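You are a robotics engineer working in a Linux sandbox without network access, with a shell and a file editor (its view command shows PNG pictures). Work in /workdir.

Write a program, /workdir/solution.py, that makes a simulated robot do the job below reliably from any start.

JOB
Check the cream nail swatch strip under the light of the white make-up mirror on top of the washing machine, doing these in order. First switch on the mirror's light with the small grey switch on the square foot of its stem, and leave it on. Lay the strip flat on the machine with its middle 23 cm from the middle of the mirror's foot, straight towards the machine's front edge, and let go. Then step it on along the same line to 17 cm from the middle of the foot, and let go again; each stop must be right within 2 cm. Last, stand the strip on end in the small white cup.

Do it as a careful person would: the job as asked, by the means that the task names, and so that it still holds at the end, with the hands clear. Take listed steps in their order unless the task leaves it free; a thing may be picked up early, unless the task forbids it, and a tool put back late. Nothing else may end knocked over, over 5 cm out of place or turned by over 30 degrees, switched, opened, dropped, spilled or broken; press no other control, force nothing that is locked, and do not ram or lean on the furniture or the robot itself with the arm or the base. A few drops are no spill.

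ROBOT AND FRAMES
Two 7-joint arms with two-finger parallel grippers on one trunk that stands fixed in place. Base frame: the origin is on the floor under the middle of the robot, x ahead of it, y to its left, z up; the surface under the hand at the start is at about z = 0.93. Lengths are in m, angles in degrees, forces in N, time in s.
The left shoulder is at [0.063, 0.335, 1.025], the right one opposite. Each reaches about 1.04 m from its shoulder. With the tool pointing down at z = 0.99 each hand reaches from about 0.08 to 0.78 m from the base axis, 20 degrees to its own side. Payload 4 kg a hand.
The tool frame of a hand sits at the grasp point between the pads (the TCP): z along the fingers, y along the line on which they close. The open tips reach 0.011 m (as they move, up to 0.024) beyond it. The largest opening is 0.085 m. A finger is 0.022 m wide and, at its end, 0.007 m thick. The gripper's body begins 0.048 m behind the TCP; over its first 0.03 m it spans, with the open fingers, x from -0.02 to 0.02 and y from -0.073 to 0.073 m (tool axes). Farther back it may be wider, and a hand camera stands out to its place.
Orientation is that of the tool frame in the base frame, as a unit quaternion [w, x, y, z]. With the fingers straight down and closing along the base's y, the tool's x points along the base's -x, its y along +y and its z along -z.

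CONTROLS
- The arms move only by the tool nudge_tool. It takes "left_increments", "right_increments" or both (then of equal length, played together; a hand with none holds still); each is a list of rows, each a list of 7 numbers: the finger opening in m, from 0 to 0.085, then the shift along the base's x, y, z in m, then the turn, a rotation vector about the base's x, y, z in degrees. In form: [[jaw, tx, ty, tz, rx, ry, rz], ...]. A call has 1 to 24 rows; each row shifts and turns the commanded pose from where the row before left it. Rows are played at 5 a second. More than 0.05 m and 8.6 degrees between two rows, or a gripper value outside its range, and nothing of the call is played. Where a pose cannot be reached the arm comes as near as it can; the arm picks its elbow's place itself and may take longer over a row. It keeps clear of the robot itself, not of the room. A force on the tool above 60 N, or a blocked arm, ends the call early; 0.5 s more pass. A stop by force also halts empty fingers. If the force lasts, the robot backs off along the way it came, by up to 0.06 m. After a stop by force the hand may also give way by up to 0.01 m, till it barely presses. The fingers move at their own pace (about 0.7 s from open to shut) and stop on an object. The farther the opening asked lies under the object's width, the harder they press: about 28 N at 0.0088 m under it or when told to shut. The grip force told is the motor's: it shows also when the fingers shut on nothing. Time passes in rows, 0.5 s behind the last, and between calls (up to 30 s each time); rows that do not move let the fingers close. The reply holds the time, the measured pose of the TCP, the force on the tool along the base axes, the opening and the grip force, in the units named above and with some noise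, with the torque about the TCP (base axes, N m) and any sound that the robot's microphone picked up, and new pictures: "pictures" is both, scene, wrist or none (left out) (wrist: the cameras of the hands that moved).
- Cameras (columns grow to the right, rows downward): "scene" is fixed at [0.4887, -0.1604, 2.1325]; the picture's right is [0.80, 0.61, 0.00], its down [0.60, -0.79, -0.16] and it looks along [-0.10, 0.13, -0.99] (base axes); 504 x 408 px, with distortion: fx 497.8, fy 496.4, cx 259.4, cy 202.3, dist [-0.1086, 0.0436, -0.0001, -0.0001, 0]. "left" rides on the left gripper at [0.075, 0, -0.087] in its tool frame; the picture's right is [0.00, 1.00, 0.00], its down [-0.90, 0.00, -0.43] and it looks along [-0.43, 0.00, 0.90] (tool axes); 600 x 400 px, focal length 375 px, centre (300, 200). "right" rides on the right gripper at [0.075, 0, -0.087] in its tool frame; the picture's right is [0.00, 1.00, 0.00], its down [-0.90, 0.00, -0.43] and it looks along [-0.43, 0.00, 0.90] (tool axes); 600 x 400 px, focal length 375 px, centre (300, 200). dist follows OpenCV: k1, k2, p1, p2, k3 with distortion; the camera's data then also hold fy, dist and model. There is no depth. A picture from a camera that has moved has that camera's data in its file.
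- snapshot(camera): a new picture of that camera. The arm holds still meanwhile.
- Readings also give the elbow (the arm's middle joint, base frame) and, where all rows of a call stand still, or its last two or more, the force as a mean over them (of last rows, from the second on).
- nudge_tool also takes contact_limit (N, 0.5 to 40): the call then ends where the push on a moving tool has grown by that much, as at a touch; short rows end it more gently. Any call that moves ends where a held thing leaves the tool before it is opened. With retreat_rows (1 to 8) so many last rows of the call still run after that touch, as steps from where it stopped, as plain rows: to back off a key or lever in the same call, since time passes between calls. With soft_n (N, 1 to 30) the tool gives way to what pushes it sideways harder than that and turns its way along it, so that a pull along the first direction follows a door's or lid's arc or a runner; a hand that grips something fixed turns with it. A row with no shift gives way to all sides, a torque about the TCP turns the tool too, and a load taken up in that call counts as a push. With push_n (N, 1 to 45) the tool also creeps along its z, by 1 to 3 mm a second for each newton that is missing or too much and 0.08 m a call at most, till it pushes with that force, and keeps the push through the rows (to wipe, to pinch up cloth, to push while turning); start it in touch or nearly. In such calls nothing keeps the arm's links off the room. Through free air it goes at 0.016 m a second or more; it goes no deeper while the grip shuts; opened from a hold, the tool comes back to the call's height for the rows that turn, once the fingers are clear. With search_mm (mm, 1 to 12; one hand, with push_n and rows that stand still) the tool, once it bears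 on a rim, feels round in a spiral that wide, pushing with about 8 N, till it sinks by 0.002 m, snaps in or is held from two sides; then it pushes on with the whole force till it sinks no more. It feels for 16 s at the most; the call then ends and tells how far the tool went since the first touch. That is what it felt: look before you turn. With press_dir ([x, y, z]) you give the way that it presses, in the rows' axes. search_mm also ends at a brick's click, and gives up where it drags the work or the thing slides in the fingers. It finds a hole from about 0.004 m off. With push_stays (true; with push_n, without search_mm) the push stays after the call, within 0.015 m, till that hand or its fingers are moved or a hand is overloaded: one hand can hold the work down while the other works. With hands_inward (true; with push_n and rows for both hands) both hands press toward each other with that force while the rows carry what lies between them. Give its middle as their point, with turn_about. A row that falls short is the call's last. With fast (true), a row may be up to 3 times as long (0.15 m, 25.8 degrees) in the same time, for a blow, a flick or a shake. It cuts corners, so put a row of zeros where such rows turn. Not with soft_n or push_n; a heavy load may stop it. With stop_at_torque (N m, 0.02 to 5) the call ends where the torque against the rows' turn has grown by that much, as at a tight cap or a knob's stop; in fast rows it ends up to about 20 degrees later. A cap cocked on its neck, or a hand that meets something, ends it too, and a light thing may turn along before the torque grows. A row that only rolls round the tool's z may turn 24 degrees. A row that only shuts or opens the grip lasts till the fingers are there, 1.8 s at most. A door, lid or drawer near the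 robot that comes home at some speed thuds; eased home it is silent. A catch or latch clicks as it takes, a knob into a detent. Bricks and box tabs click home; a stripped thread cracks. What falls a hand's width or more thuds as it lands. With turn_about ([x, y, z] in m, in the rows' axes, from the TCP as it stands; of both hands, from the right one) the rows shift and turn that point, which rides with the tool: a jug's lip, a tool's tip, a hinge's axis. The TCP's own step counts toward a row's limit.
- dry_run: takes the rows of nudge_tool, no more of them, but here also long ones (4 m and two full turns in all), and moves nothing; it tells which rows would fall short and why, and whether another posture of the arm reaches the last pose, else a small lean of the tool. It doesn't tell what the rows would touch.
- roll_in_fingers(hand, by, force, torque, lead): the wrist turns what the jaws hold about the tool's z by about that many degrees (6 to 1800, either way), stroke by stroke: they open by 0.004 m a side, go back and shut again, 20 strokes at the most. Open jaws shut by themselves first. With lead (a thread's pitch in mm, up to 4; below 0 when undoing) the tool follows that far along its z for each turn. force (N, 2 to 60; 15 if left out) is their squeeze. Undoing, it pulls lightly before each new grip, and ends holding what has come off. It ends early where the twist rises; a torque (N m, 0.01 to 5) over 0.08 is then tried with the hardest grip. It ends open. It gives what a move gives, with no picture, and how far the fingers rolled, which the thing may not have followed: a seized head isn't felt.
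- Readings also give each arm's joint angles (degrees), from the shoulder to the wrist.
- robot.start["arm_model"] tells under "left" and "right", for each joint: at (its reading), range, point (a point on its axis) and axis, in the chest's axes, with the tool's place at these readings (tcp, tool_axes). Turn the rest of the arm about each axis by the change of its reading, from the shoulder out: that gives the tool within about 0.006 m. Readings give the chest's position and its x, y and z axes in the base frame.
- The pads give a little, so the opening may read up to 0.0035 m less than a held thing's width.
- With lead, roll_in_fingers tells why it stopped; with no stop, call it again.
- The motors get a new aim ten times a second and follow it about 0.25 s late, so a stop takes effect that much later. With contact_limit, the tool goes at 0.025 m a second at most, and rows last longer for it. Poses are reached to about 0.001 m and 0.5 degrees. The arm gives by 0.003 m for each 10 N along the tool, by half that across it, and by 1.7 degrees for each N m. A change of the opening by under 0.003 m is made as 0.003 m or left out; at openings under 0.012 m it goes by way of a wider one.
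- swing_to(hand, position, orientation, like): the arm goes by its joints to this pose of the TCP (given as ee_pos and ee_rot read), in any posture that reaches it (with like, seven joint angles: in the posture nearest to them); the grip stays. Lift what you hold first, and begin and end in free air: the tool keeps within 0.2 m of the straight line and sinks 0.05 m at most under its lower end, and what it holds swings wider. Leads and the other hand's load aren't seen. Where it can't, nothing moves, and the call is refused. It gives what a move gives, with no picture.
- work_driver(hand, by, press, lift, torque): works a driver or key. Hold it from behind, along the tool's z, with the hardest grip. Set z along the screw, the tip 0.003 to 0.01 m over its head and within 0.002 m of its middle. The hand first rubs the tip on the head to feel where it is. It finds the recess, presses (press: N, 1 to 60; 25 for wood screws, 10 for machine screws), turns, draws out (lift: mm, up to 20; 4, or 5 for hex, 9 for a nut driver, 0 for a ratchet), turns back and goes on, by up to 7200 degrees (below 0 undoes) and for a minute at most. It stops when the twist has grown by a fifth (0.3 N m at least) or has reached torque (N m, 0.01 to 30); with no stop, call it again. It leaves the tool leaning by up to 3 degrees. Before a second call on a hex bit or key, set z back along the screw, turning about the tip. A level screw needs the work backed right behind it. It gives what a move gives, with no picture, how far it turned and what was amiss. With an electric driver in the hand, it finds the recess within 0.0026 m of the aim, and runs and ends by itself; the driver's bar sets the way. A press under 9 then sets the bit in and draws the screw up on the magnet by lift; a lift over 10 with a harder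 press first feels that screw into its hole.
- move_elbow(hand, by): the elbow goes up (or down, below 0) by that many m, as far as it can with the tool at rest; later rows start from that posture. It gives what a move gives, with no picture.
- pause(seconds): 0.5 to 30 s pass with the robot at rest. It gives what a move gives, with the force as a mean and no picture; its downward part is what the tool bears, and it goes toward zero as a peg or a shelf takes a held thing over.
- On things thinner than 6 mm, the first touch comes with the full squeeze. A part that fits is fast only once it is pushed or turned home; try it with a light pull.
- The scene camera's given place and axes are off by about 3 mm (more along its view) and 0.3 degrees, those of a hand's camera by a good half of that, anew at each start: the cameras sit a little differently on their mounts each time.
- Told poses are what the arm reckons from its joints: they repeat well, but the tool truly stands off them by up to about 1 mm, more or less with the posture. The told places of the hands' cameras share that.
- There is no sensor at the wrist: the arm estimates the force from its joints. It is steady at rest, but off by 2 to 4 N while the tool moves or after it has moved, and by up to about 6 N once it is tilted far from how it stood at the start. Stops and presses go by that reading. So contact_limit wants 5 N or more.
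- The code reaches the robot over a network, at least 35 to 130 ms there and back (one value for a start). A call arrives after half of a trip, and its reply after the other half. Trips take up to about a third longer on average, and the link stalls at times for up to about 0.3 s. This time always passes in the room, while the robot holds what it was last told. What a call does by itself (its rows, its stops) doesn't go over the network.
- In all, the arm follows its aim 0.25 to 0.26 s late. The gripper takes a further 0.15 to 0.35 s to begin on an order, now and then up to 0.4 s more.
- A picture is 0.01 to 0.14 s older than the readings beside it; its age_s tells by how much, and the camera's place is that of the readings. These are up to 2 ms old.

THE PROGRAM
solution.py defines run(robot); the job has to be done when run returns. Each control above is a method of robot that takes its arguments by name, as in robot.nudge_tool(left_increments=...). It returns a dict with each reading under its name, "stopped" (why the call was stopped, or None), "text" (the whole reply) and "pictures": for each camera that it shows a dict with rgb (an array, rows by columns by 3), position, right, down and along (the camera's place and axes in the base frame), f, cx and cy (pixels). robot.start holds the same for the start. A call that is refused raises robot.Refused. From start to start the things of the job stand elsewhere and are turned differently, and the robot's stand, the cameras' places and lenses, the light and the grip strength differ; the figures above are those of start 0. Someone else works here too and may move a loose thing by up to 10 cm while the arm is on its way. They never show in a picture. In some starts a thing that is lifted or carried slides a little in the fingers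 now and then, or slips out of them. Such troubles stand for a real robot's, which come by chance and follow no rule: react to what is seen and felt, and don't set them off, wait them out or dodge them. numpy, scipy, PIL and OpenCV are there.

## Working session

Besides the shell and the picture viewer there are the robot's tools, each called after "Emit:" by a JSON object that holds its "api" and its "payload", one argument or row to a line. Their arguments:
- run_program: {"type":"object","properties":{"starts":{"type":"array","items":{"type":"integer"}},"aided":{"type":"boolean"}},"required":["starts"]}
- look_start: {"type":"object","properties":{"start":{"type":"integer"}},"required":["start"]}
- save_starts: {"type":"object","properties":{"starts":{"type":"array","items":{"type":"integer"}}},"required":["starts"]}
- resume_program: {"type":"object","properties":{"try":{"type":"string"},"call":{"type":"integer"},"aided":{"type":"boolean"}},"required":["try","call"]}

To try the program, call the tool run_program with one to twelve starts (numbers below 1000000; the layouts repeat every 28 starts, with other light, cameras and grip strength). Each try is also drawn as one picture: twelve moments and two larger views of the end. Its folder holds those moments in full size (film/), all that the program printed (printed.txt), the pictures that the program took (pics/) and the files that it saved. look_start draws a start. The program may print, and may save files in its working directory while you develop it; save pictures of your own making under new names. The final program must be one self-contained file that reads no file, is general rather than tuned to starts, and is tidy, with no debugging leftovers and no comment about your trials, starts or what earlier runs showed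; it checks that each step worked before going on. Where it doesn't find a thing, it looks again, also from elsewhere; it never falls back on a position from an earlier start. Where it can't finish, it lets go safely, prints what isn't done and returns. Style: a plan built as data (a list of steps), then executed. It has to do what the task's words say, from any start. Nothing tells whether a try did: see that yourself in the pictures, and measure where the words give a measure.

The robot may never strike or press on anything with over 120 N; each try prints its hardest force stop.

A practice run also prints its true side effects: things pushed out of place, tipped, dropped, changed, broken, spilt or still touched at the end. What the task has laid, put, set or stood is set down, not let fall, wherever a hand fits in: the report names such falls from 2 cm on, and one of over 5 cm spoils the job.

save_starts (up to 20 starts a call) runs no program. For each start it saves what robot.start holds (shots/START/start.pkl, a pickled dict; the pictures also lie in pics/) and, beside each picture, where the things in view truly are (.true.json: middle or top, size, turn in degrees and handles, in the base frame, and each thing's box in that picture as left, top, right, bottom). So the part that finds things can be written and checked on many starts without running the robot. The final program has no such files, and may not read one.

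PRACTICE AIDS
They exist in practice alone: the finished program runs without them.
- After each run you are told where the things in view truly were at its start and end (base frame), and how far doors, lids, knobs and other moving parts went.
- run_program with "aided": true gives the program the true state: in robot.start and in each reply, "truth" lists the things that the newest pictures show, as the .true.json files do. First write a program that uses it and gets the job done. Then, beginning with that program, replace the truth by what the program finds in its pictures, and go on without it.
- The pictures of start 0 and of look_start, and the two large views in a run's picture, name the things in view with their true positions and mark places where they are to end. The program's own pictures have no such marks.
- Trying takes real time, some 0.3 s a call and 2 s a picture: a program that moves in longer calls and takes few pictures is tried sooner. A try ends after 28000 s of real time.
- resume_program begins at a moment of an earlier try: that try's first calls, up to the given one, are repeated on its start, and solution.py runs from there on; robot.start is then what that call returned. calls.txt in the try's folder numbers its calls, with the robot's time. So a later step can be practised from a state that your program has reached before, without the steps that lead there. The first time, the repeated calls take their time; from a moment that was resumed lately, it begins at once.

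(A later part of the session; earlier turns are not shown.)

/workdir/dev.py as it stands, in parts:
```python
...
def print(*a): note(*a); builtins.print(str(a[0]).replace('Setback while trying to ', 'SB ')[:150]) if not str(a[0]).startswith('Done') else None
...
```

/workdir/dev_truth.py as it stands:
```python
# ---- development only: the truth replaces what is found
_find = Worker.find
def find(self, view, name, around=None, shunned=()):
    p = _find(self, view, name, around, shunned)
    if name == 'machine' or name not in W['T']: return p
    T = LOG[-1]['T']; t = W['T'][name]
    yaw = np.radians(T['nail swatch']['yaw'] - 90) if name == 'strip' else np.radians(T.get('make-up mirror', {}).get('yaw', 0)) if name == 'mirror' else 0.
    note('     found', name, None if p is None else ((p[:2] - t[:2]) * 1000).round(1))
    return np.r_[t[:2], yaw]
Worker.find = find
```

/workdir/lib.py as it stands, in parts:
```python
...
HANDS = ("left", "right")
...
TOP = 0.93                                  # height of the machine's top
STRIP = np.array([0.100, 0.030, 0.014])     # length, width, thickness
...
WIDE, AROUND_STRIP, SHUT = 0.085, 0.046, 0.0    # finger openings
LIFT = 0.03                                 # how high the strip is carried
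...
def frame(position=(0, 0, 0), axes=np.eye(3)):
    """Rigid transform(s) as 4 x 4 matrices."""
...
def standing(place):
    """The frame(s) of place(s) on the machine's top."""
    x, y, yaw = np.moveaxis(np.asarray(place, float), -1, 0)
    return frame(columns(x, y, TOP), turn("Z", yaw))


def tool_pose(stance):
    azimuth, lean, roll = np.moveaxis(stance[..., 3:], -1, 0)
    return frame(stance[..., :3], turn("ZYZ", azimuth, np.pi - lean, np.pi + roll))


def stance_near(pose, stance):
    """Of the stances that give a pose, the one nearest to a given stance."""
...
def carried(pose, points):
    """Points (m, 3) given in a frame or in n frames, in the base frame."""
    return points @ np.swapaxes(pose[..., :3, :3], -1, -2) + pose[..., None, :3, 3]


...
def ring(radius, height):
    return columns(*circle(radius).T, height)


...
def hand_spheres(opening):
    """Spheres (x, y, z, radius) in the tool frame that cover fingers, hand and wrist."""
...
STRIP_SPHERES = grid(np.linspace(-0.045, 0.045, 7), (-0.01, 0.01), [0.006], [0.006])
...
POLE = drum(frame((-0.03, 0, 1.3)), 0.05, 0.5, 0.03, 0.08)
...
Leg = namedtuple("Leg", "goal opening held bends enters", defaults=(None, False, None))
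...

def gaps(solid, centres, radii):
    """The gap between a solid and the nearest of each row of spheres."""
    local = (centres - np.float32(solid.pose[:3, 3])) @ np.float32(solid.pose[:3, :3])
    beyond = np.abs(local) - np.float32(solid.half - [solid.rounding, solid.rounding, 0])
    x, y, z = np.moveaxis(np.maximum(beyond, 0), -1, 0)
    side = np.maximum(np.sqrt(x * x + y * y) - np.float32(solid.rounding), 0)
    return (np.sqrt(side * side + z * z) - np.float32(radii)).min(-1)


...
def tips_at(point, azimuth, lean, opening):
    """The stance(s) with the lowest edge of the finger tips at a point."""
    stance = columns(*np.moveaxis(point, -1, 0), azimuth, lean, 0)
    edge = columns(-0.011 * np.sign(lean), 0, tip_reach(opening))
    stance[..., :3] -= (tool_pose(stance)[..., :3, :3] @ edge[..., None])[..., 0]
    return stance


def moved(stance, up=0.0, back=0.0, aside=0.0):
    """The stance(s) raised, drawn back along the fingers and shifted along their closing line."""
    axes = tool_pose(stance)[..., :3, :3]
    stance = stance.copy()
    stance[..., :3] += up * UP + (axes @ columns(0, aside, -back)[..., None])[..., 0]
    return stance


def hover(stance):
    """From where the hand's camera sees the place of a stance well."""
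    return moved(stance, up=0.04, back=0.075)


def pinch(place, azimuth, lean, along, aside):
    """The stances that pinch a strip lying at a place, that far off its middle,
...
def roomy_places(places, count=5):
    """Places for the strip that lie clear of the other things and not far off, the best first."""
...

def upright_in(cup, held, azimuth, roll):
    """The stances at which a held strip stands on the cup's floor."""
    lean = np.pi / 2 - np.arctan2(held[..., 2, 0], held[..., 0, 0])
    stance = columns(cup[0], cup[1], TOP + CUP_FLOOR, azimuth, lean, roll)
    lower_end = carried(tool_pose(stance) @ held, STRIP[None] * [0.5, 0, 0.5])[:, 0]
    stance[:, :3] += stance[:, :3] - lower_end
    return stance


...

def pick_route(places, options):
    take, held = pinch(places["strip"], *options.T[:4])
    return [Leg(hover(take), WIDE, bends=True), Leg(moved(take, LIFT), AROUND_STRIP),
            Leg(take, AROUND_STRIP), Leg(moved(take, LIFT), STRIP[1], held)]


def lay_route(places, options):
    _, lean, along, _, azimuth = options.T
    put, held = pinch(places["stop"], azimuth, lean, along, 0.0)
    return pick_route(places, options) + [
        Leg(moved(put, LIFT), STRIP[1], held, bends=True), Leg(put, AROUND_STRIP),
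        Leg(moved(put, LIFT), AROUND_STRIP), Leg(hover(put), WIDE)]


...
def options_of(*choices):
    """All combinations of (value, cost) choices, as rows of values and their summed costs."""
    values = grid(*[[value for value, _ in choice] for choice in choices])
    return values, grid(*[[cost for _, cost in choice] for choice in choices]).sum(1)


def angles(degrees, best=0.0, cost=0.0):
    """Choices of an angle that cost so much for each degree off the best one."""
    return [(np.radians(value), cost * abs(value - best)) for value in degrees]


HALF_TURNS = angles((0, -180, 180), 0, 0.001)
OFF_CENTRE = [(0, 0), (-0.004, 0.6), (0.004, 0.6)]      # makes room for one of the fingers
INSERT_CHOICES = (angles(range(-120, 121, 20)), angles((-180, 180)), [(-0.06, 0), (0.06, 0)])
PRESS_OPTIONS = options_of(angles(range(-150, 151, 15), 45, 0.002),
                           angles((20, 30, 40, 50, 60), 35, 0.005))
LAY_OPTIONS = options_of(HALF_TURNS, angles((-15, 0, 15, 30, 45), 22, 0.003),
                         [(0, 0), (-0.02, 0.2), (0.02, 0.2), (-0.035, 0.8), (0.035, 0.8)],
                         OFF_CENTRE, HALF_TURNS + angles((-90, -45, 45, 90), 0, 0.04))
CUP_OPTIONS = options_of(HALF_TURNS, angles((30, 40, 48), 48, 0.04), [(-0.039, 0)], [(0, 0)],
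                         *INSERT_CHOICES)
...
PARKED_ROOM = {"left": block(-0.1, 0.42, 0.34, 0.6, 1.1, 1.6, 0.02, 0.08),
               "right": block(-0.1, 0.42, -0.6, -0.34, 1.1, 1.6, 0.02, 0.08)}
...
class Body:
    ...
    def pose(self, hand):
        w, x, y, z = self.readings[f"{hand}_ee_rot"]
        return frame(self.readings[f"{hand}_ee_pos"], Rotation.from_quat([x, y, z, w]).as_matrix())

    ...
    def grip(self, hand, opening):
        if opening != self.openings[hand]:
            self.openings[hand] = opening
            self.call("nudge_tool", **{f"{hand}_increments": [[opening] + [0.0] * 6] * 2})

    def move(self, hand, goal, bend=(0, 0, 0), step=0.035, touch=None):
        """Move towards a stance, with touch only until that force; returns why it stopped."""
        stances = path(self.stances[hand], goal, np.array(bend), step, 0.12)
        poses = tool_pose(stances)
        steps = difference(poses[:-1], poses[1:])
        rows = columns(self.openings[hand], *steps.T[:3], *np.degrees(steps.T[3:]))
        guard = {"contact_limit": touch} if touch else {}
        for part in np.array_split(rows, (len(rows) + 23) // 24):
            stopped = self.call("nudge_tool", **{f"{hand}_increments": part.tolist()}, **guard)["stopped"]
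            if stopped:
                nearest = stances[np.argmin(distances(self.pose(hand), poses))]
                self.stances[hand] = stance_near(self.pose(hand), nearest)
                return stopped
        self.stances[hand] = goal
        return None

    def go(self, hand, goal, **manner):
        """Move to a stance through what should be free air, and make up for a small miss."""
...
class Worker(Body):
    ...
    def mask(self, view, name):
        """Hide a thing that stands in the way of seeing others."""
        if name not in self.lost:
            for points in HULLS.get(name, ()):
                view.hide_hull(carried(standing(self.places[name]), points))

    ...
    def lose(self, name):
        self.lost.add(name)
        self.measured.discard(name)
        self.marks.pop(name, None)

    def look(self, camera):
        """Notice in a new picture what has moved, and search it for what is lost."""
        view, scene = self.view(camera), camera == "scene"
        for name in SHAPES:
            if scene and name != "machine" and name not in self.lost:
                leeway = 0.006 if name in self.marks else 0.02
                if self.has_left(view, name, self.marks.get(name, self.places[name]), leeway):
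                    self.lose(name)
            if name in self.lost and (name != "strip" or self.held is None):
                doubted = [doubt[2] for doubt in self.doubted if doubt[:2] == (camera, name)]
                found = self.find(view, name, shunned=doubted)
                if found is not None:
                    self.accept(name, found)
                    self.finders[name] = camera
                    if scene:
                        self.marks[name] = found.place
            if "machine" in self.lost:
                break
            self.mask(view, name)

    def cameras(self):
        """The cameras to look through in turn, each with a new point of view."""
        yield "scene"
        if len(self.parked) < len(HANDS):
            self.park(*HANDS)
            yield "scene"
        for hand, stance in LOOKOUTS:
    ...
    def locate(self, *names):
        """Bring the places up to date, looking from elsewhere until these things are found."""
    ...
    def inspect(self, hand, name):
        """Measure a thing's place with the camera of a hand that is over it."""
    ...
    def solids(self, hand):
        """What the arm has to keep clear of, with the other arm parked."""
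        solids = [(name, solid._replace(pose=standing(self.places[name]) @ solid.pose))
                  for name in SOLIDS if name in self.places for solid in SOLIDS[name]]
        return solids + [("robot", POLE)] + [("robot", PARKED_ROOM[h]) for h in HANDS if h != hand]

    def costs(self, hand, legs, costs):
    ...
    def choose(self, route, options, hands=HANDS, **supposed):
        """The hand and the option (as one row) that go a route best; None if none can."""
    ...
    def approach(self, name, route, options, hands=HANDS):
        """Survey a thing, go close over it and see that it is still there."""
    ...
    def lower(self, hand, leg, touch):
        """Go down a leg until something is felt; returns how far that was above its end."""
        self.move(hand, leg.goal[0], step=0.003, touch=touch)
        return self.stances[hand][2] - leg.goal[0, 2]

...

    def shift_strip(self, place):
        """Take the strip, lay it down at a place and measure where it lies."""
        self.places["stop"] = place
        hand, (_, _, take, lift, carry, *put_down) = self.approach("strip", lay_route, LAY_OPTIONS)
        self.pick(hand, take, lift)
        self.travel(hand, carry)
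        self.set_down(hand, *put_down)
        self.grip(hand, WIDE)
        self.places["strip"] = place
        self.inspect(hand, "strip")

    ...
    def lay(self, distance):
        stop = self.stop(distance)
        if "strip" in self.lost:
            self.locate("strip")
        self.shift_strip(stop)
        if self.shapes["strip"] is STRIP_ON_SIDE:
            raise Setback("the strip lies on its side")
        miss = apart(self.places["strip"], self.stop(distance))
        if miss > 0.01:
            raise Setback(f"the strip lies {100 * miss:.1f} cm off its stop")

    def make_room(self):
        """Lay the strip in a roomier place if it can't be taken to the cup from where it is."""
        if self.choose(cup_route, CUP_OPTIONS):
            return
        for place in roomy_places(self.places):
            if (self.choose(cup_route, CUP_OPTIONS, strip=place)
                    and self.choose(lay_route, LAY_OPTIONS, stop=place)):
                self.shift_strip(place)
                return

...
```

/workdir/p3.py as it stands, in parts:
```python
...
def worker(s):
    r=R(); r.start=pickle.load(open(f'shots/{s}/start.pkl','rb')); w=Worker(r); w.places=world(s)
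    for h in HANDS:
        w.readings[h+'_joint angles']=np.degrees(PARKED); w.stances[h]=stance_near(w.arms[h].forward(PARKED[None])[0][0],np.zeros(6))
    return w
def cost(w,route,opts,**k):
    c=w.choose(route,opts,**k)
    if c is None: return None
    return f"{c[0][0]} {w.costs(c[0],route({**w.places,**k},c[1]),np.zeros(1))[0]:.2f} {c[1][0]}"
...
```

```bash
cd /workdir && cat > p7.py <<'E'
from p3 import *
w=worker(13); w.places['strip']=w.places['strip']+[0,.003,0]; w.places['stop']=w.places['mirror']-[.23,.004,0]
np.set_printoptions(precision=1,suppress=True,linewidth=200)
sol=[(n,s) for n,s in w.solids('right') if n in('mirror',)]
hs=lambda o:hand_spheres(o)
for lean in (0,15,30,45):
  for along in (-.035,0,.02,.035):
    for aside in (-.004,0,.004):
        legs=lay_route(w.places,np.array([[0,np.radians(lean),along,aside,0]]))
        out=[]
        for leg in legs[:4]:
            H=hs(leg.opening); c=carried(tool_pose(leg.goal),H[:,:3]); r=H[:,3]
            if leg.held is not None: c=np.concatenate([c,carried(tool_pose(leg.goal)@leg.held,STRIP_SPHERES[:,:3])],1); r=np.r_[r,STRIP_SPHERES[:,3]]
            out.append(np.array([gaps(s,np.float32(c),r)[0]-s.need for n,s in sol])*1000)
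        if aside!=-.004: print(lean,along,aside,*[o[[0,1,3]] for o in out])
E
python p7.py
```

```text
0 -0.035 0 [101.2 101.3  15.5] [ 6.4  5.1 22.8] [-6.  -3.5 23.2] [10.7  4.8 23.9]
0 -0.035 0.004 [101.2 101.2  19.5] [ 8.8  5.3 26.8] [-2.  -3.  27.1] [14.2  7.5 27.9]
0 0 0 [101.2 101.3  15.5] [ 6.4  5.  22.8] [-6.  -6.  22.8] [10.7  4.7 23.9]
0 0 0.004 [101.2 101.2  19.5] [ 8.8  5.1 26.8] [-2.  -6.  26.8] [14.2  7.4 27.9]
0 0.02 0 [101.2 102.9  15.5] [ 6.4 16.  22.8] [-6.  13.5 22.8] [10.7  9.6 23.9]
0 0.02 0.004 [101.2 102.8  19.5] [ 8.8 16.1 26.8] [-2.  13.6 26.8] [14.2 13.1 27.9]
0 0.035 0 [101.2 106.5  15.5] [ 6.4 30.  22.8] [-6.  28.  22.8] [10.7  9.6 23.9]
0 0.035 0.004 [101.2 106.3  19.5] [ 8.8 30.  26.8] [-2.  28.  26.8] [14.2 13.1 27.9]
15 -0.035 0 [ 98.9 103.2  15.5] [ 7.1  7.7 22.8] [-6.  -8.  24.7] [11.1  7.1 23.9]
15 -0.035 0.004 [ 98.9 103.   19.5] [ 9.3  7.8 26.8] [-2.  -8.  28.6] [14.6  9.3 27.9]
15 0 0 [98.9 99.1 15.5] [ 7.1  8.4 22.8] [-6.  -1.8 22.8] [11.1  8.4 23.9]
15 0 0.004 [98.9 99.  19.5] [ 9.3  8.5 26.8] [-2.  -1.8 26.8] [14.6 10.5 27.9]
15 0.02 0 [98.9 99.3 15.5] [ 7.1 24.9 22.8] [-6.  15.2 22.8] [11.1  9.6 23.9]
15 0.02 0.004 [98.9 99.1 19.5] [ 9.3 25.  26.8] [-2.  15.2 26.8] [14.6 13.1 27.9]
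15 0.035 0 [ 98.9 101.1  15.5] [ 7.1 39.3 22.8] [-6.  26.2 22.8] [11.1  9.6 23.9]
15 0.035 0.004 [ 98.9 101.   19.5] [ 9.3 39.3 26.8] [-2.  26.2 26.8] [14.6 13.1 27.9]
30 -0.035 0 [ 93.3 103.9  16. ] [ 7.3  9.1 24.2] [-6.  -5.  33.9] [11.4  8.3 25.5]
30 -0.035 0.004 [ 93.3 103.8  20. ] [ 9.6  9.2 28.1] [-2.  -4.  37.1] [14.8 10.4 29.4]
30 0 0 [90.6 92.3 15.5] [ 7.3  7.7 22.8] [-6.  -7.5 25. ] [11.4  8.  23.9]
30 0 0.004 [90.6 92.1 19.5] [ 9.6  7.8 26.8] [-2.  -7.5 28.9] [14.8 10.1 27.9]
30 0.02 0 [90.6 90.8 15.5] [ 7.3 23.5 22.8] [-6.   6.2 23.3] [11.4  9.6 23.9]
30 0.02 0.004 [90.6 90.6 19.5] [ 9.6 23.5 26.8] [-2.   6.2 27.3] [14.8 13.1 27.9]
30 0.035 0 [90.6 90.8 15.5] [ 7.3 36.4 22.8] [-6.  14.3 22.9] [11.4  9.6 23.9]
30 0.035 0.004 [90.6 90.6 19.5] [ 9.6 36.4 26.8] [-2.  14.3 26.9] [14.8 13.1 27.9]
45 -0.035 0 [ 87.1 103.7  33.8] [ 7.2 10.1 35.9] [-6.  -5.  45.6] [11.5  9.2 36.6]
45 -0.035 0.004 [ 87.1 103.5  36.5] [ 9.4 10.2 39. ] [-2.  -3.5 49.3] [14.9 11.1 39.7]
45 0 0 [77.1 84.7 16.6] [ 7.2  6.8 24.3] [-6.  -8.  35.8] [11.5  7.5 25.5]
45 0 0.004 [77.1 84.5 20.5] [ 9.4  6.9 28.2] [-2. -8. 39.] [14.9  9.7 29.4]
45 0.02 0 [76.8 78.6 15.5] [ 7.2 20.1 22.8] [-6.  -1.4 30.4] [11.5  9.6 23.9]
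45 0.02 0.004 [76.8 78.4 19.5] [ 9.4 20.2 26.8] [-2.  -1.4 33.8] [14.9 13.1 27.9]
45 0.035 0 [76.8 77.  15.5] [ 7.2 29.6 22.8] [-6.   2.  27.8] [11.5  9.6 23.9]
45 0.035 0.004 [76.8 76.8 19.5] [ 9.4 29.6 26.8] [-2.   2.  31.4] [14.9 13.1 27.9]
```

```bash
cd /workdir && cat > ed.py <<'E'
def edit(path, *pairs):
    s=open(path).read()
    for a,b in pairs:
        assert s.count(a)==1,(path,a)
        s=s.replace(a,b)
    open(path,'w').write(s)
E
python - <<'E'
from ed import edit
edit('src/4_plan.py',
('''def gaps(solid, centres, radii):''','''def solids_at(places):
    """The (name, solid) pairs of the things whose places are known, in the base frame."""
    return [(name, solid._replace(pose=standing(places[name]) @ solid.pose))
            for name in SOLIDS if name in places for solid in SOLIDS[name]]


def gaps(solid, centres, radii):'''),
('''def upright_in(cup''','''def way_out(places):
    """The short shift that takes the strip best clear of other things and of the top's edges."""
    shifts = ring(0.04, 0)
    ends = standing(places["strip"] + shifts)
    centres, radii = carried(ends, STRIP_SPHERES[:, :3]), STRIP_SPHERES[:, 3]
    x, y = (np.linalg.inv(standing(places["machine"])) @ ends)[:, :2, 3].T
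    room = [gaps(solid, centres, radii) for name, solid in solids_at(places) if name != "machine"]
    room = np.min([*room, x - 0.02, 0.3 - np.abs(y)], 0)
    remote = np.linalg.norm(ends[:, :2, 3] - roomy_places(places)[0][:2], axis=1)
    return shifts[np.argmax(np.minimum(room, 0.08) - 0.3 * remote)]


def upright_in(cup'''),
('''def pick_route(places, options):
    take, held = pinch(places["strip"], *options.T[:4])
    return [Leg(hover(take), WIDE, bends=True), Leg(moved(take, LIFT), AROUND_STRIP),
            Leg(take, AROUND_STRIP), Leg(moved(take, LIFT), STRIP[1], held)]
''','''def drag_route(places, options):
    azimuth, lean = options.T
    touch = tips_at(np.r_[places["strip"][:2], TOP + STRIP[2]], azimuth, lean, SHUT)
    end = touch + np.r_[way_out(places), 0, 0, 0]
    return [Leg(hover(touch), WIDE, bends=True), Leg(moved(touch, LIFT), SHUT), Leg(touch, SHUT),
            Leg(end, SHUT), Leg(moved(end, LIFT), SHUT), Leg(hover(end), WIDE)]


def pick_route(places, options, opening=AROUND_STRIP):
    take, held = pinch(places["strip"], *options.T[:4])
    return [Leg(hover(take), WIDE, bends=True), Leg(moved(take, LIFT), opening),
            Leg(take, opening), Leg(moved(take, LIFT), STRIP[1], held)]


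def roomy_pick_route(places, options):
    return pick_route(places, options, AROUND_STRIP + 0.008)
'''),
('''LAY_OPTIONS = options_of(HALF_TURNS, angles((-15, 0, 15, 30, 45), 22, 0.003),
                         [(0, 0), (-0.02, 0.2), (0.02, 0.2), (-0.035, 0.8), (0.035, 0.8)],
                         OFF_CENTRE, HALF_TURNS + angles((-90, -45, 45, 90), 0, 0.04))
''','''DRAG_OPTIONS = options_of(angles(range(-150, 151, 30), 0, 0.002), angles((15, 30, 45, 60), 15, 0.01))
PICK_OPTIONS = options_of(*PICK_CHOICES, [(0, 0)])
LAY_OPTIONS = options_of(*PICK_CHOICES, OFF_CENTRE, HALF_TURNS + angles((-90, -45, 45, 90), 0, 0.04))
'''),
('''INSERT_CHOICES = (''','''PICK_CHOICES = (HALF_TURNS, angles((-15, 0, 15, 30, 45), 22, 0.003),
                [(0, 0), (-0.02, 0.2), (0.02, 0.2), (-0.035, 0.8), (0.035, 0.8)])
INSERT_CHOICES = ('''))
edit('src/5_job.py',
('''        solids = [(name, solid._replace(pose=standing(self.places[name]) @ solid.pose))
                  for name in SOLIDS if name in self.places for solid in SOLIDS[name]]
        return solids + [("robot", POLE)] + [("robot", PARKED_ROOM[h]) for h in HANDS if h != hand]
''','''        robot = [POLE] + [PARKED_ROOM[other] for other in HANDS if other != hand]
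        return solids_at(self.places) + [("robot", solid) for solid in robot]
'''),
('''    def move(self, hand, goal, bend=(0, 0, 0), step=0.035, touch=None):
        """Move towards a stance, with touch only until that force; returns why it stopped."""
''','''    def move(self, hand, goal, bend=(0, 0, 0), step=0.035, touch=None, press=None):
        """Move towards a stance; returns why it stopped, if it did.

        With touch it ends at that force; with press it pushes down that hard meanwhile.
        """
'''),
('''        for part in np.array_split(rows,''','''        if press:
            guard = {"push_n": press, "press_dir": [0, 0, -1]}
        for part in np.array_split(rows,'''),
('''        self.stances[hand] = goal
        return None
''','''        self.stances[hand] = stance_near(self.pose(hand), goal) if press else goal
        return None
'''),
('''            self.mask(view, name)

    def cameras''','''            self.mask(view, name)
        # The scene camera is off by about as much everywhere as it is at the mirror.
        if "mirror" in self.marks.keys() & self.measured:
            error = (self.marks["mirror"] - self.places["mirror"]) * (1, 1, 0)
            for name in self.marks.keys() - self.measured:
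                self.places[name] = self.marks[name] - error

    def cameras'''),
('''    def shift_strip(self, place):''','''    def free_strip(self):
        """Slide the strip under the finger tips until there is room to pinch it."""
        for _ in range(3):
            if self.choose(roomy_pick_route, PICK_OPTIONS) or not self.choose(drag_route, DRAG_OPTIONS):
                return
            hand, (_, _, touch, end, *retreat) = self.approach("strip", drag_route, DRAG_OPTIONS)
            shift = end.goal[0] - touch.goal[0]
            self.lower(hand, touch._replace(goal=moved(touch.goal, -0.002)), 7)
            self.move(hand, self.stances[hand] + shift, step=0.003, press=10)
            self.lose("strip")
            for leg in retreat:
                self.go(hand, leg.goal[0], step=0.015)
            self.grip(hand, WIDE)
            self.inspect(hand, "strip")

    def shift_strip(self, place):'''),
('''            self.locate("strip")
        self.shift_strip(stop)
''','''            self.locate("strip")
        self.free_strip()
        self.shift_strip(stop)
'''),
('''            return
        for place in roomy_places(self.places):
''','''            return
        self.free_strip()
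        for place in roomy_places(self.places):
'''))
E
cat src/*.py > lib.py; awk 'length>106' lib.py
cat > p8.py <<'E'
from p3 import *
def job(s):
    w=worker(s); m=w.places['mirror']; t=time.time(); line=f'{s:2d}'
    for n,k in(('start',{}),('23',dict(strip=m-[.23,.004,0])),('17',dict(strip=m-[.17,.004,0]))):
        c=cost(w,roomy_pick_route,PICK_OPTIONS,**k)
        line+=f' | {n} {c}'
        if c is None: line+=f' DRAG {way_out({**w.places,**k})} {cost(w,drag_route,DRAG_OPTIONS,**k)}'
    return line+f' {time.time()-t:.0f}s'
with Pool(2) as p:
    for l in p.imap(job,range(28)): print(' '.join(l.split()),flush=True)
E
export OMP_NUM_THREADS=1; python p8.py
```

```text
0 | start r 0.18 [0. 0.26 0. 0. ] | 23 r 0.16 [0. 0.26 0. 0. ] | 17 l 0.26 [0. 0.79 0. 0. ] 5s
1 | start r 0.16 [0. 0.26 0. 0. ] | 23 l 0.17 [0. 0.26 0. 0. ] | 17 r 0.25 [0. 0.79 0. 0. ] 4s
2 | start r 0.10 [0. 0.26 0. 0. ] | 23 l 0.22 [ 0. 0. -0.02 0. ] | 17 r 0.26 [0. 0.79 0.02 0. ] 5s
3 | start r 0.09 [0. 0.26 0. 0. ] | 23 r 0.14 [0. 0.52 0. 0. ] | 17 r 0.17 [0. 0.79 0. 0. ] 5s
4 | start r 0.12 [0. 0.52 0. 0. ] | 23 r 0.16 [0. 0.52 0. 0. ] | 17 r 0.20 [0. 0.79 0. 0. ] 5s
5 | start r 0.10 [0. 0. 0. 0.] | 23 l 0.13 [0. 0.26 0. 0. ] | 17 l 0.17 [ 0. 0.52 -0.02 0. ] 5s
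6 | start r 0.12 [0. 0.26 0. 0. ] | 23 r 0.17 [0. 0.26 0. 0. ] | 17 l 0.27 [0. 0.79 0. 0. ] 4s
7 | start r 0.11 [0. 0.26 0. 0. ] | 23 l 0.16 [0. 0.52 0. 0. ] | 17 l 0.19 [0. 0.79 0. 0. ] 5s
8 | start l 0.16 [0. 0.26 0. 0. ] | 23 r 0.18 [0. 0.26 0. 0. ] | 17 r 0.19 [0. 0.79 0. 0. ] 5s
9 | start r 0.11 [0. 0.26 0. 0. ] | 23 r 0.14 [0. 0.26 0. 0. ] | 17 l 0.24 [0. 0.79 0. 0. ] 5s
10 | start r 0.12 [0. 0.26 0. 0. ] | 23 r 0.14 [0. 0.26 0. 0. ] | 17 r 0.20 [0. 0.79 0. 0. ] 5s
11 | start r 0.14 [0. 0.26 0. 0. ] | 23 l 0.16 [0. 0.26 0. 0. ] | 17 r 0.24 [0. 0.79 0. 0. ] 5s
12 | start r 0.15 [0. 0.26 0. 0. ] | 23 l 0.17 [0. 0.26 0. 0. ] | 17 r 0.26 [0. 0.79 0. 0. ] 4s
13 | start None DRAG [-0.01 -0.04 0. ] r 0.15 [0.52 0.26] | 23 r 0.17 [0. 0.26 0. 0. ] | 17 l 0.27 [0. 0.79 0. 0. ] 5s
14 | start r 0.09 [0. 0.26 0. 0. ] | 23 l 0.17 [0. 0.26 0. 0. ] | 17 r 0.26 [0. 0.79 0. 0. ] 5s
15 | start r 0.14 [0. 0.26 0. 0. ] | 23 r 0.15 [0. 0.26 0. 0. ] | 17 l 0.24 [0. 0.79 0. 0. ] 5s
16 | start r 0.14 [0. 0.26 0. 0. ] | 23 l 0.15 [0. 0.26 0. 0. ] | 17 r 0.24 [0. 0.79 0. 0. ] 5s
17 | start r 0.12 [0. 0. 0. 0.] | 23 l 0.17 [0. 0.26 0. 0. ] | 17 r 0.26 [0. 0.79 0. 0. ] 4s
18 | start r 0.10 [0. 0.26 0. 0. ] | 23 r 0.17 [0. 0.26 0. 0. ] | 17 l 0.24 [0. 0.79 0. 0. ] 5s
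19 | start r 0.17 [0. 0.26 0. 0. ] | 23 r 0.14 [0. 0.26 0. 0. ] | 17 l 0.23 [0. 0.79 0. 0. ] 5s
20 | start l 0.23 [0. 0.52 0. 0. ] | 23 r 0.15 [0. 0.26 0. 0. ] | 17 l 0.27 [0. 0.79 0. 0. ] 5s
21 | start l 0.17 [0. 0.26 0. 0. ] | 23 r 0.29 [3.14 0. 0. 0. ] | 17 l 0.59 [0. 0.52 0. 0. ] 5s
22 | start r 0.10 [0. 0. 0. 0.] | 23 l 0.17 [0. 0.26 0. 0. ] | 17 r 0.27 [0. 0.79 0. 0. ] 5s
23 | start r 0.13 [0. 0.26 0. 0. ] | 23 r 0.13 [0. 0.26 0. 0. ] | 17 r 0.21 [0. 0.79 0. 0. ] 5s
24 | start r 0.19 [0. 0.26 0. 0. ] | 23 l 0.15 [0. 0.26 0. 0. ] | 17 r 0.26 [0. 0.79 0. 0. ] 5s
25 | start r 0.12 [0. 0.26 0. 0. ] | 23 r 0.16 [0. 0.26 0. 0. ] | 17 r 0.20 [0. 0.79 0. 0. ] 5s
26 | start r 0.14 [0. 0.52 0. 0. ] | 23 l 0.16 [0. 0.26 0. 0. ] | 17 r 0.21 [0. 0.79 0. 0. ] 5s
27 | start r 0.14 [0. 0.26 0. 0. ] | 23 r 0.16 [0. 0.52 0. 0. ] | 17 r 0.20 [0. 0.79 0. 0. ] 5s
```

```bash
cd /workdir && ls && md5sum solution.py final_v3.py && cat mk.sh && wc -l src/*.py && diff -r src_v3 src
```

```text
A.pkl
D.pkl
L.py
brief.py
c1.png
c2.png
cand_cup.pkl
cand_mirror.pkl
cand_strip.pkl
crop.py
dev.py
dev_look.py
dev_replay.py
dev_slip.py
dev_truth.py
drops.py
e1.py
e10.py
e11.py
e12.py
e13.py
e14.pkl
e14.py
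e15.py
e16.py
e17.py
e18.py
e19.py
e2.py
e20.pkl
e20.py
e21.py
e22.py
e3.py
e30.py
e31.out
e31.pkl
e31.py
e32.py
e33.py
e34.py
e35.py
e36.py
e37.py
e38.py
e39.pkl
e39.py
e4.py
e40.py
e41.py
e42.py
e42_set.pkl
e43.py
e44.pkl
e44.py
e45.py
e46.py
e47.py
e48.py
e49.py
e5.py
e50.pkl
e50.py
e51.py
e6.py
e7.py
e8.py
e9.py
ed.py
final_v2.py
final_v3.py
geo.py
hd.py
incup.pkl
kin.py
lib.py
libA.py
libB.py
libC.py
libD.py
libE.py
lib_old.py
m.py
m1.png
m2.png
mk.sh
mont.py
moves.py
o1.txt
o2.txt
p1.py
p2.py
p3.py
p4.pkl
p4.py
p5.py
p6.py
p7.py
p8.py
pics
r_cup.png
r_mirror.png
r_strip.png
runs
shots
solution.py
src
src_v1
src_v2
src_v3
start0
stops.py
t1.py
t2.py
t3.py
t4.py
t5.py
t6.py
tab.py
tab2.py
tr.py
v1.py
v2.py
v3.py
e842dcf54a986ffebf7791d4057cdc1c  solution.py
e842dcf54a986ffebf7791d4057cdc1c  final_v3.py
#!/bin/sh
cd /workdir; cat src/*.py > lib.py
if [ "$1" = final ]; then cp lib.py solution.py; elif [ "$1" = truth ]; then cat lib.py dev.py dev_truth.py > solution.py; else cat lib.py dev.py > solution.py; fi
python -c "import solution"; wc -l lib.py
  113 src/1_base.py
  309 src/2_see.py
   77 src/3_arm.py
  257 src/4_plan.py
  495 src/5_job.py
 1251 total
diff -r src_v3/4_plan.py src/4_plan.py
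38a39,44
> def solids_at(places):
>     """The (name, solid) pairs of the things whose places are known, in the base frame."""
>     return [(name, solid._replace(pose=standing(places[name]) @ solid.pose))
>             for name in SOLIDS if name in places for solid in SOLIDS[name]]
> 
> 
152a159,170
> def way_out(places):
>     """The short shift that takes the strip best clear of other things and of the top's edges."""
>     shifts = ring(0.04, 0)
>     ends = standing(places["strip"] + shifts)
>     centres, radii = carried(ends, STRIP_SPHERES[:, :3]), STRIP_SPHERES[:, 3]
>     x, y = (np.linalg.inv(standing(places["machine"])) @ ends)[:, :2, 3].T
>     room = [gaps(solid, centres, radii) for name, solid in solids_at(places) if name != "machine"]
>     room = np.min([*room, x - 0.02, 0.3 - np.abs(y)], 0)
>     remote = np.linalg.norm(ends[:, :2, 3] - roomy_places(places)[0][:2], axis=1)
>     return shifts[np.argmax(np.minimum(room, 0.08) - 0.3 * remote)]
> 
> 
172c190,198
< def pick_route(places, options):
---
> def drag_route(places, options):
>     azimuth, lean = options.T
>     touch = tips_at(np.r_[places["strip"][:2], TOP + STRIP[2]], azimuth, lean, SHUT)
>     end = touch + np.r_[way_out(places), 0, 0, 0]
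>     return [Leg(hover(touch), WIDE, bends=True), Leg(moved(touch, LIFT), SHUT), Leg(touch, SHUT),
>             Leg(end, SHUT), Leg(moved(end, LIFT), SHUT), Leg(hover(end), WIDE)]
> 
> 
> def pick_route(places, options, opening=AROUND_STRIP):
174,175c200,205
<     return [Leg(hover(take), WIDE, bends=True), Leg(moved(take, LIFT), AROUND_STRIP),
<             Leg(take, AROUND_STRIP), Leg(moved(take, LIFT), STRIP[1], held)]
---
>     return [Leg(hover(take), WIDE, bends=True), Leg(moved(take, LIFT), opening),
>             Leg(take, opening), Leg(moved(take, LIFT), STRIP[1], held)]
> 
> 
> def roomy_pick_route(places, options):
>     return pick_route(places, options, AROUND_STRIP + 0.008)
214a245,246
> PICK_CHOICES = (HALF_TURNS, angles((-15, 0, 15, 30, 45), 22, 0.003),
>                 [(0, 0), (-0.02, 0.2), (0.02, 0.2), (-0.035, 0.8), (0.035, 0.8)])
218,220c250,252
< LAY_OPTIONS = options_of(HALF_TURNS, angles((-15, 0, 15, 30, 45), 22, 0.003),
<                          [(0, 0), (-0.02, 0.2), (0.02, 0.2), (-0.035, 0.8), (0.035, 0.8)],
<                          OFF_CENTRE, HALF_TURNS + angles((-90, -45, 45, 90), 0, 0.04))
---
> DRAG_OPTIONS = options_of(angles(range(-150, 151, 30), 0, 0.002), angles((15, 30, 45, 60), 15, 0.01))
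> PICK_OPTIONS = options_of(*PICK_CHOICES, [(0, 0)])
> LAY_OPTIONS = options_of(*PICK_CHOICES, OFF_CENTRE, HALF_TURNS + angles((-90, -45, 45, 90), 0, 0.04))
diff -r src_v3/5_job.py src/5_job.py
51,52c51,55
<     def move(self, hand, goal, bend=(0, 0, 0), step=0.035, touch=None):
<         """Move towards a stance, with touch only until that force; returns why it stopped."""
---
>     def move(self, hand, goal, bend=(0, 0, 0), step=0.035, touch=None, press=None):
>         """Move towards a stance; returns why it stopped, if it did.
> 
>         With touch it ends at that force; with press it pushes down that hard meanwhile.
>         """
57a61,62
>         if press:
>             guard = {"push_n": press, "press_dir": [0, 0, -1]}
64c69
<         self.stances[hand] = goal
---
>         self.stances[hand] = stance_near(self.pose(hand), goal) if press else goal
185a191,195
>         # The scene camera is off by about as much everywhere as it is at the mirror.
>         if "mirror" in self.marks.keys() & self.measured:
>             error = (self.marks["mirror"] - self.places["mirror"]) * (1, 1, 0)
>             for name in self.marks.keys() - self.measured:
>                 self.places[name] = self.marks[name] - error
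229,231c239,240
<         solids = [(name, solid._replace(pose=standing(self.places[name]) @ solid.pose))
<                   for name in SOLIDS if name in self.places for solid in SOLIDS[name]]
<         return solids + [("robot", POLE)] + [("robot", PARKED_ROOM[h]) for h in HANDS if h != hand]
---
>         robot = [POLE] + [PARKED_ROOM[other] for other in HANDS if other != hand]
>         return solids_at(self.places) + [("robot", solid) for solid in robot]
335a345,359
>     def free_strip(self):
>         """Slide the strip under the finger tips until there is room to pinch it."""
>         for _ in range(3):
>             if self.choose(roomy_pick_route, PICK_OPTIONS) or not self.choose(drag_route, DRAG_OPTIONS):
>                 return
>             hand, (_, _, touch, end, *retreat) = self.approach("strip", drag_route, DRAG_OPTIONS)
>             shift = end.goal[0] - touch.goal[0]
>             self.lower(hand, touch._replace(goal=moved(touch.goal, -0.002)), 7)
>             self.move(hand, self.stances[hand] + shift, step=0.003, press=10)
>             self.lose("strip")
>             for leg in retreat:
>                 self.go(hand, leg.goal[0], step=0.015)
>             self.grip(hand, WIDE)
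>             self.inspect(hand, "strip")
> 
396a421
>         self.free_strip()
407a433
>         self.free_strip()
```

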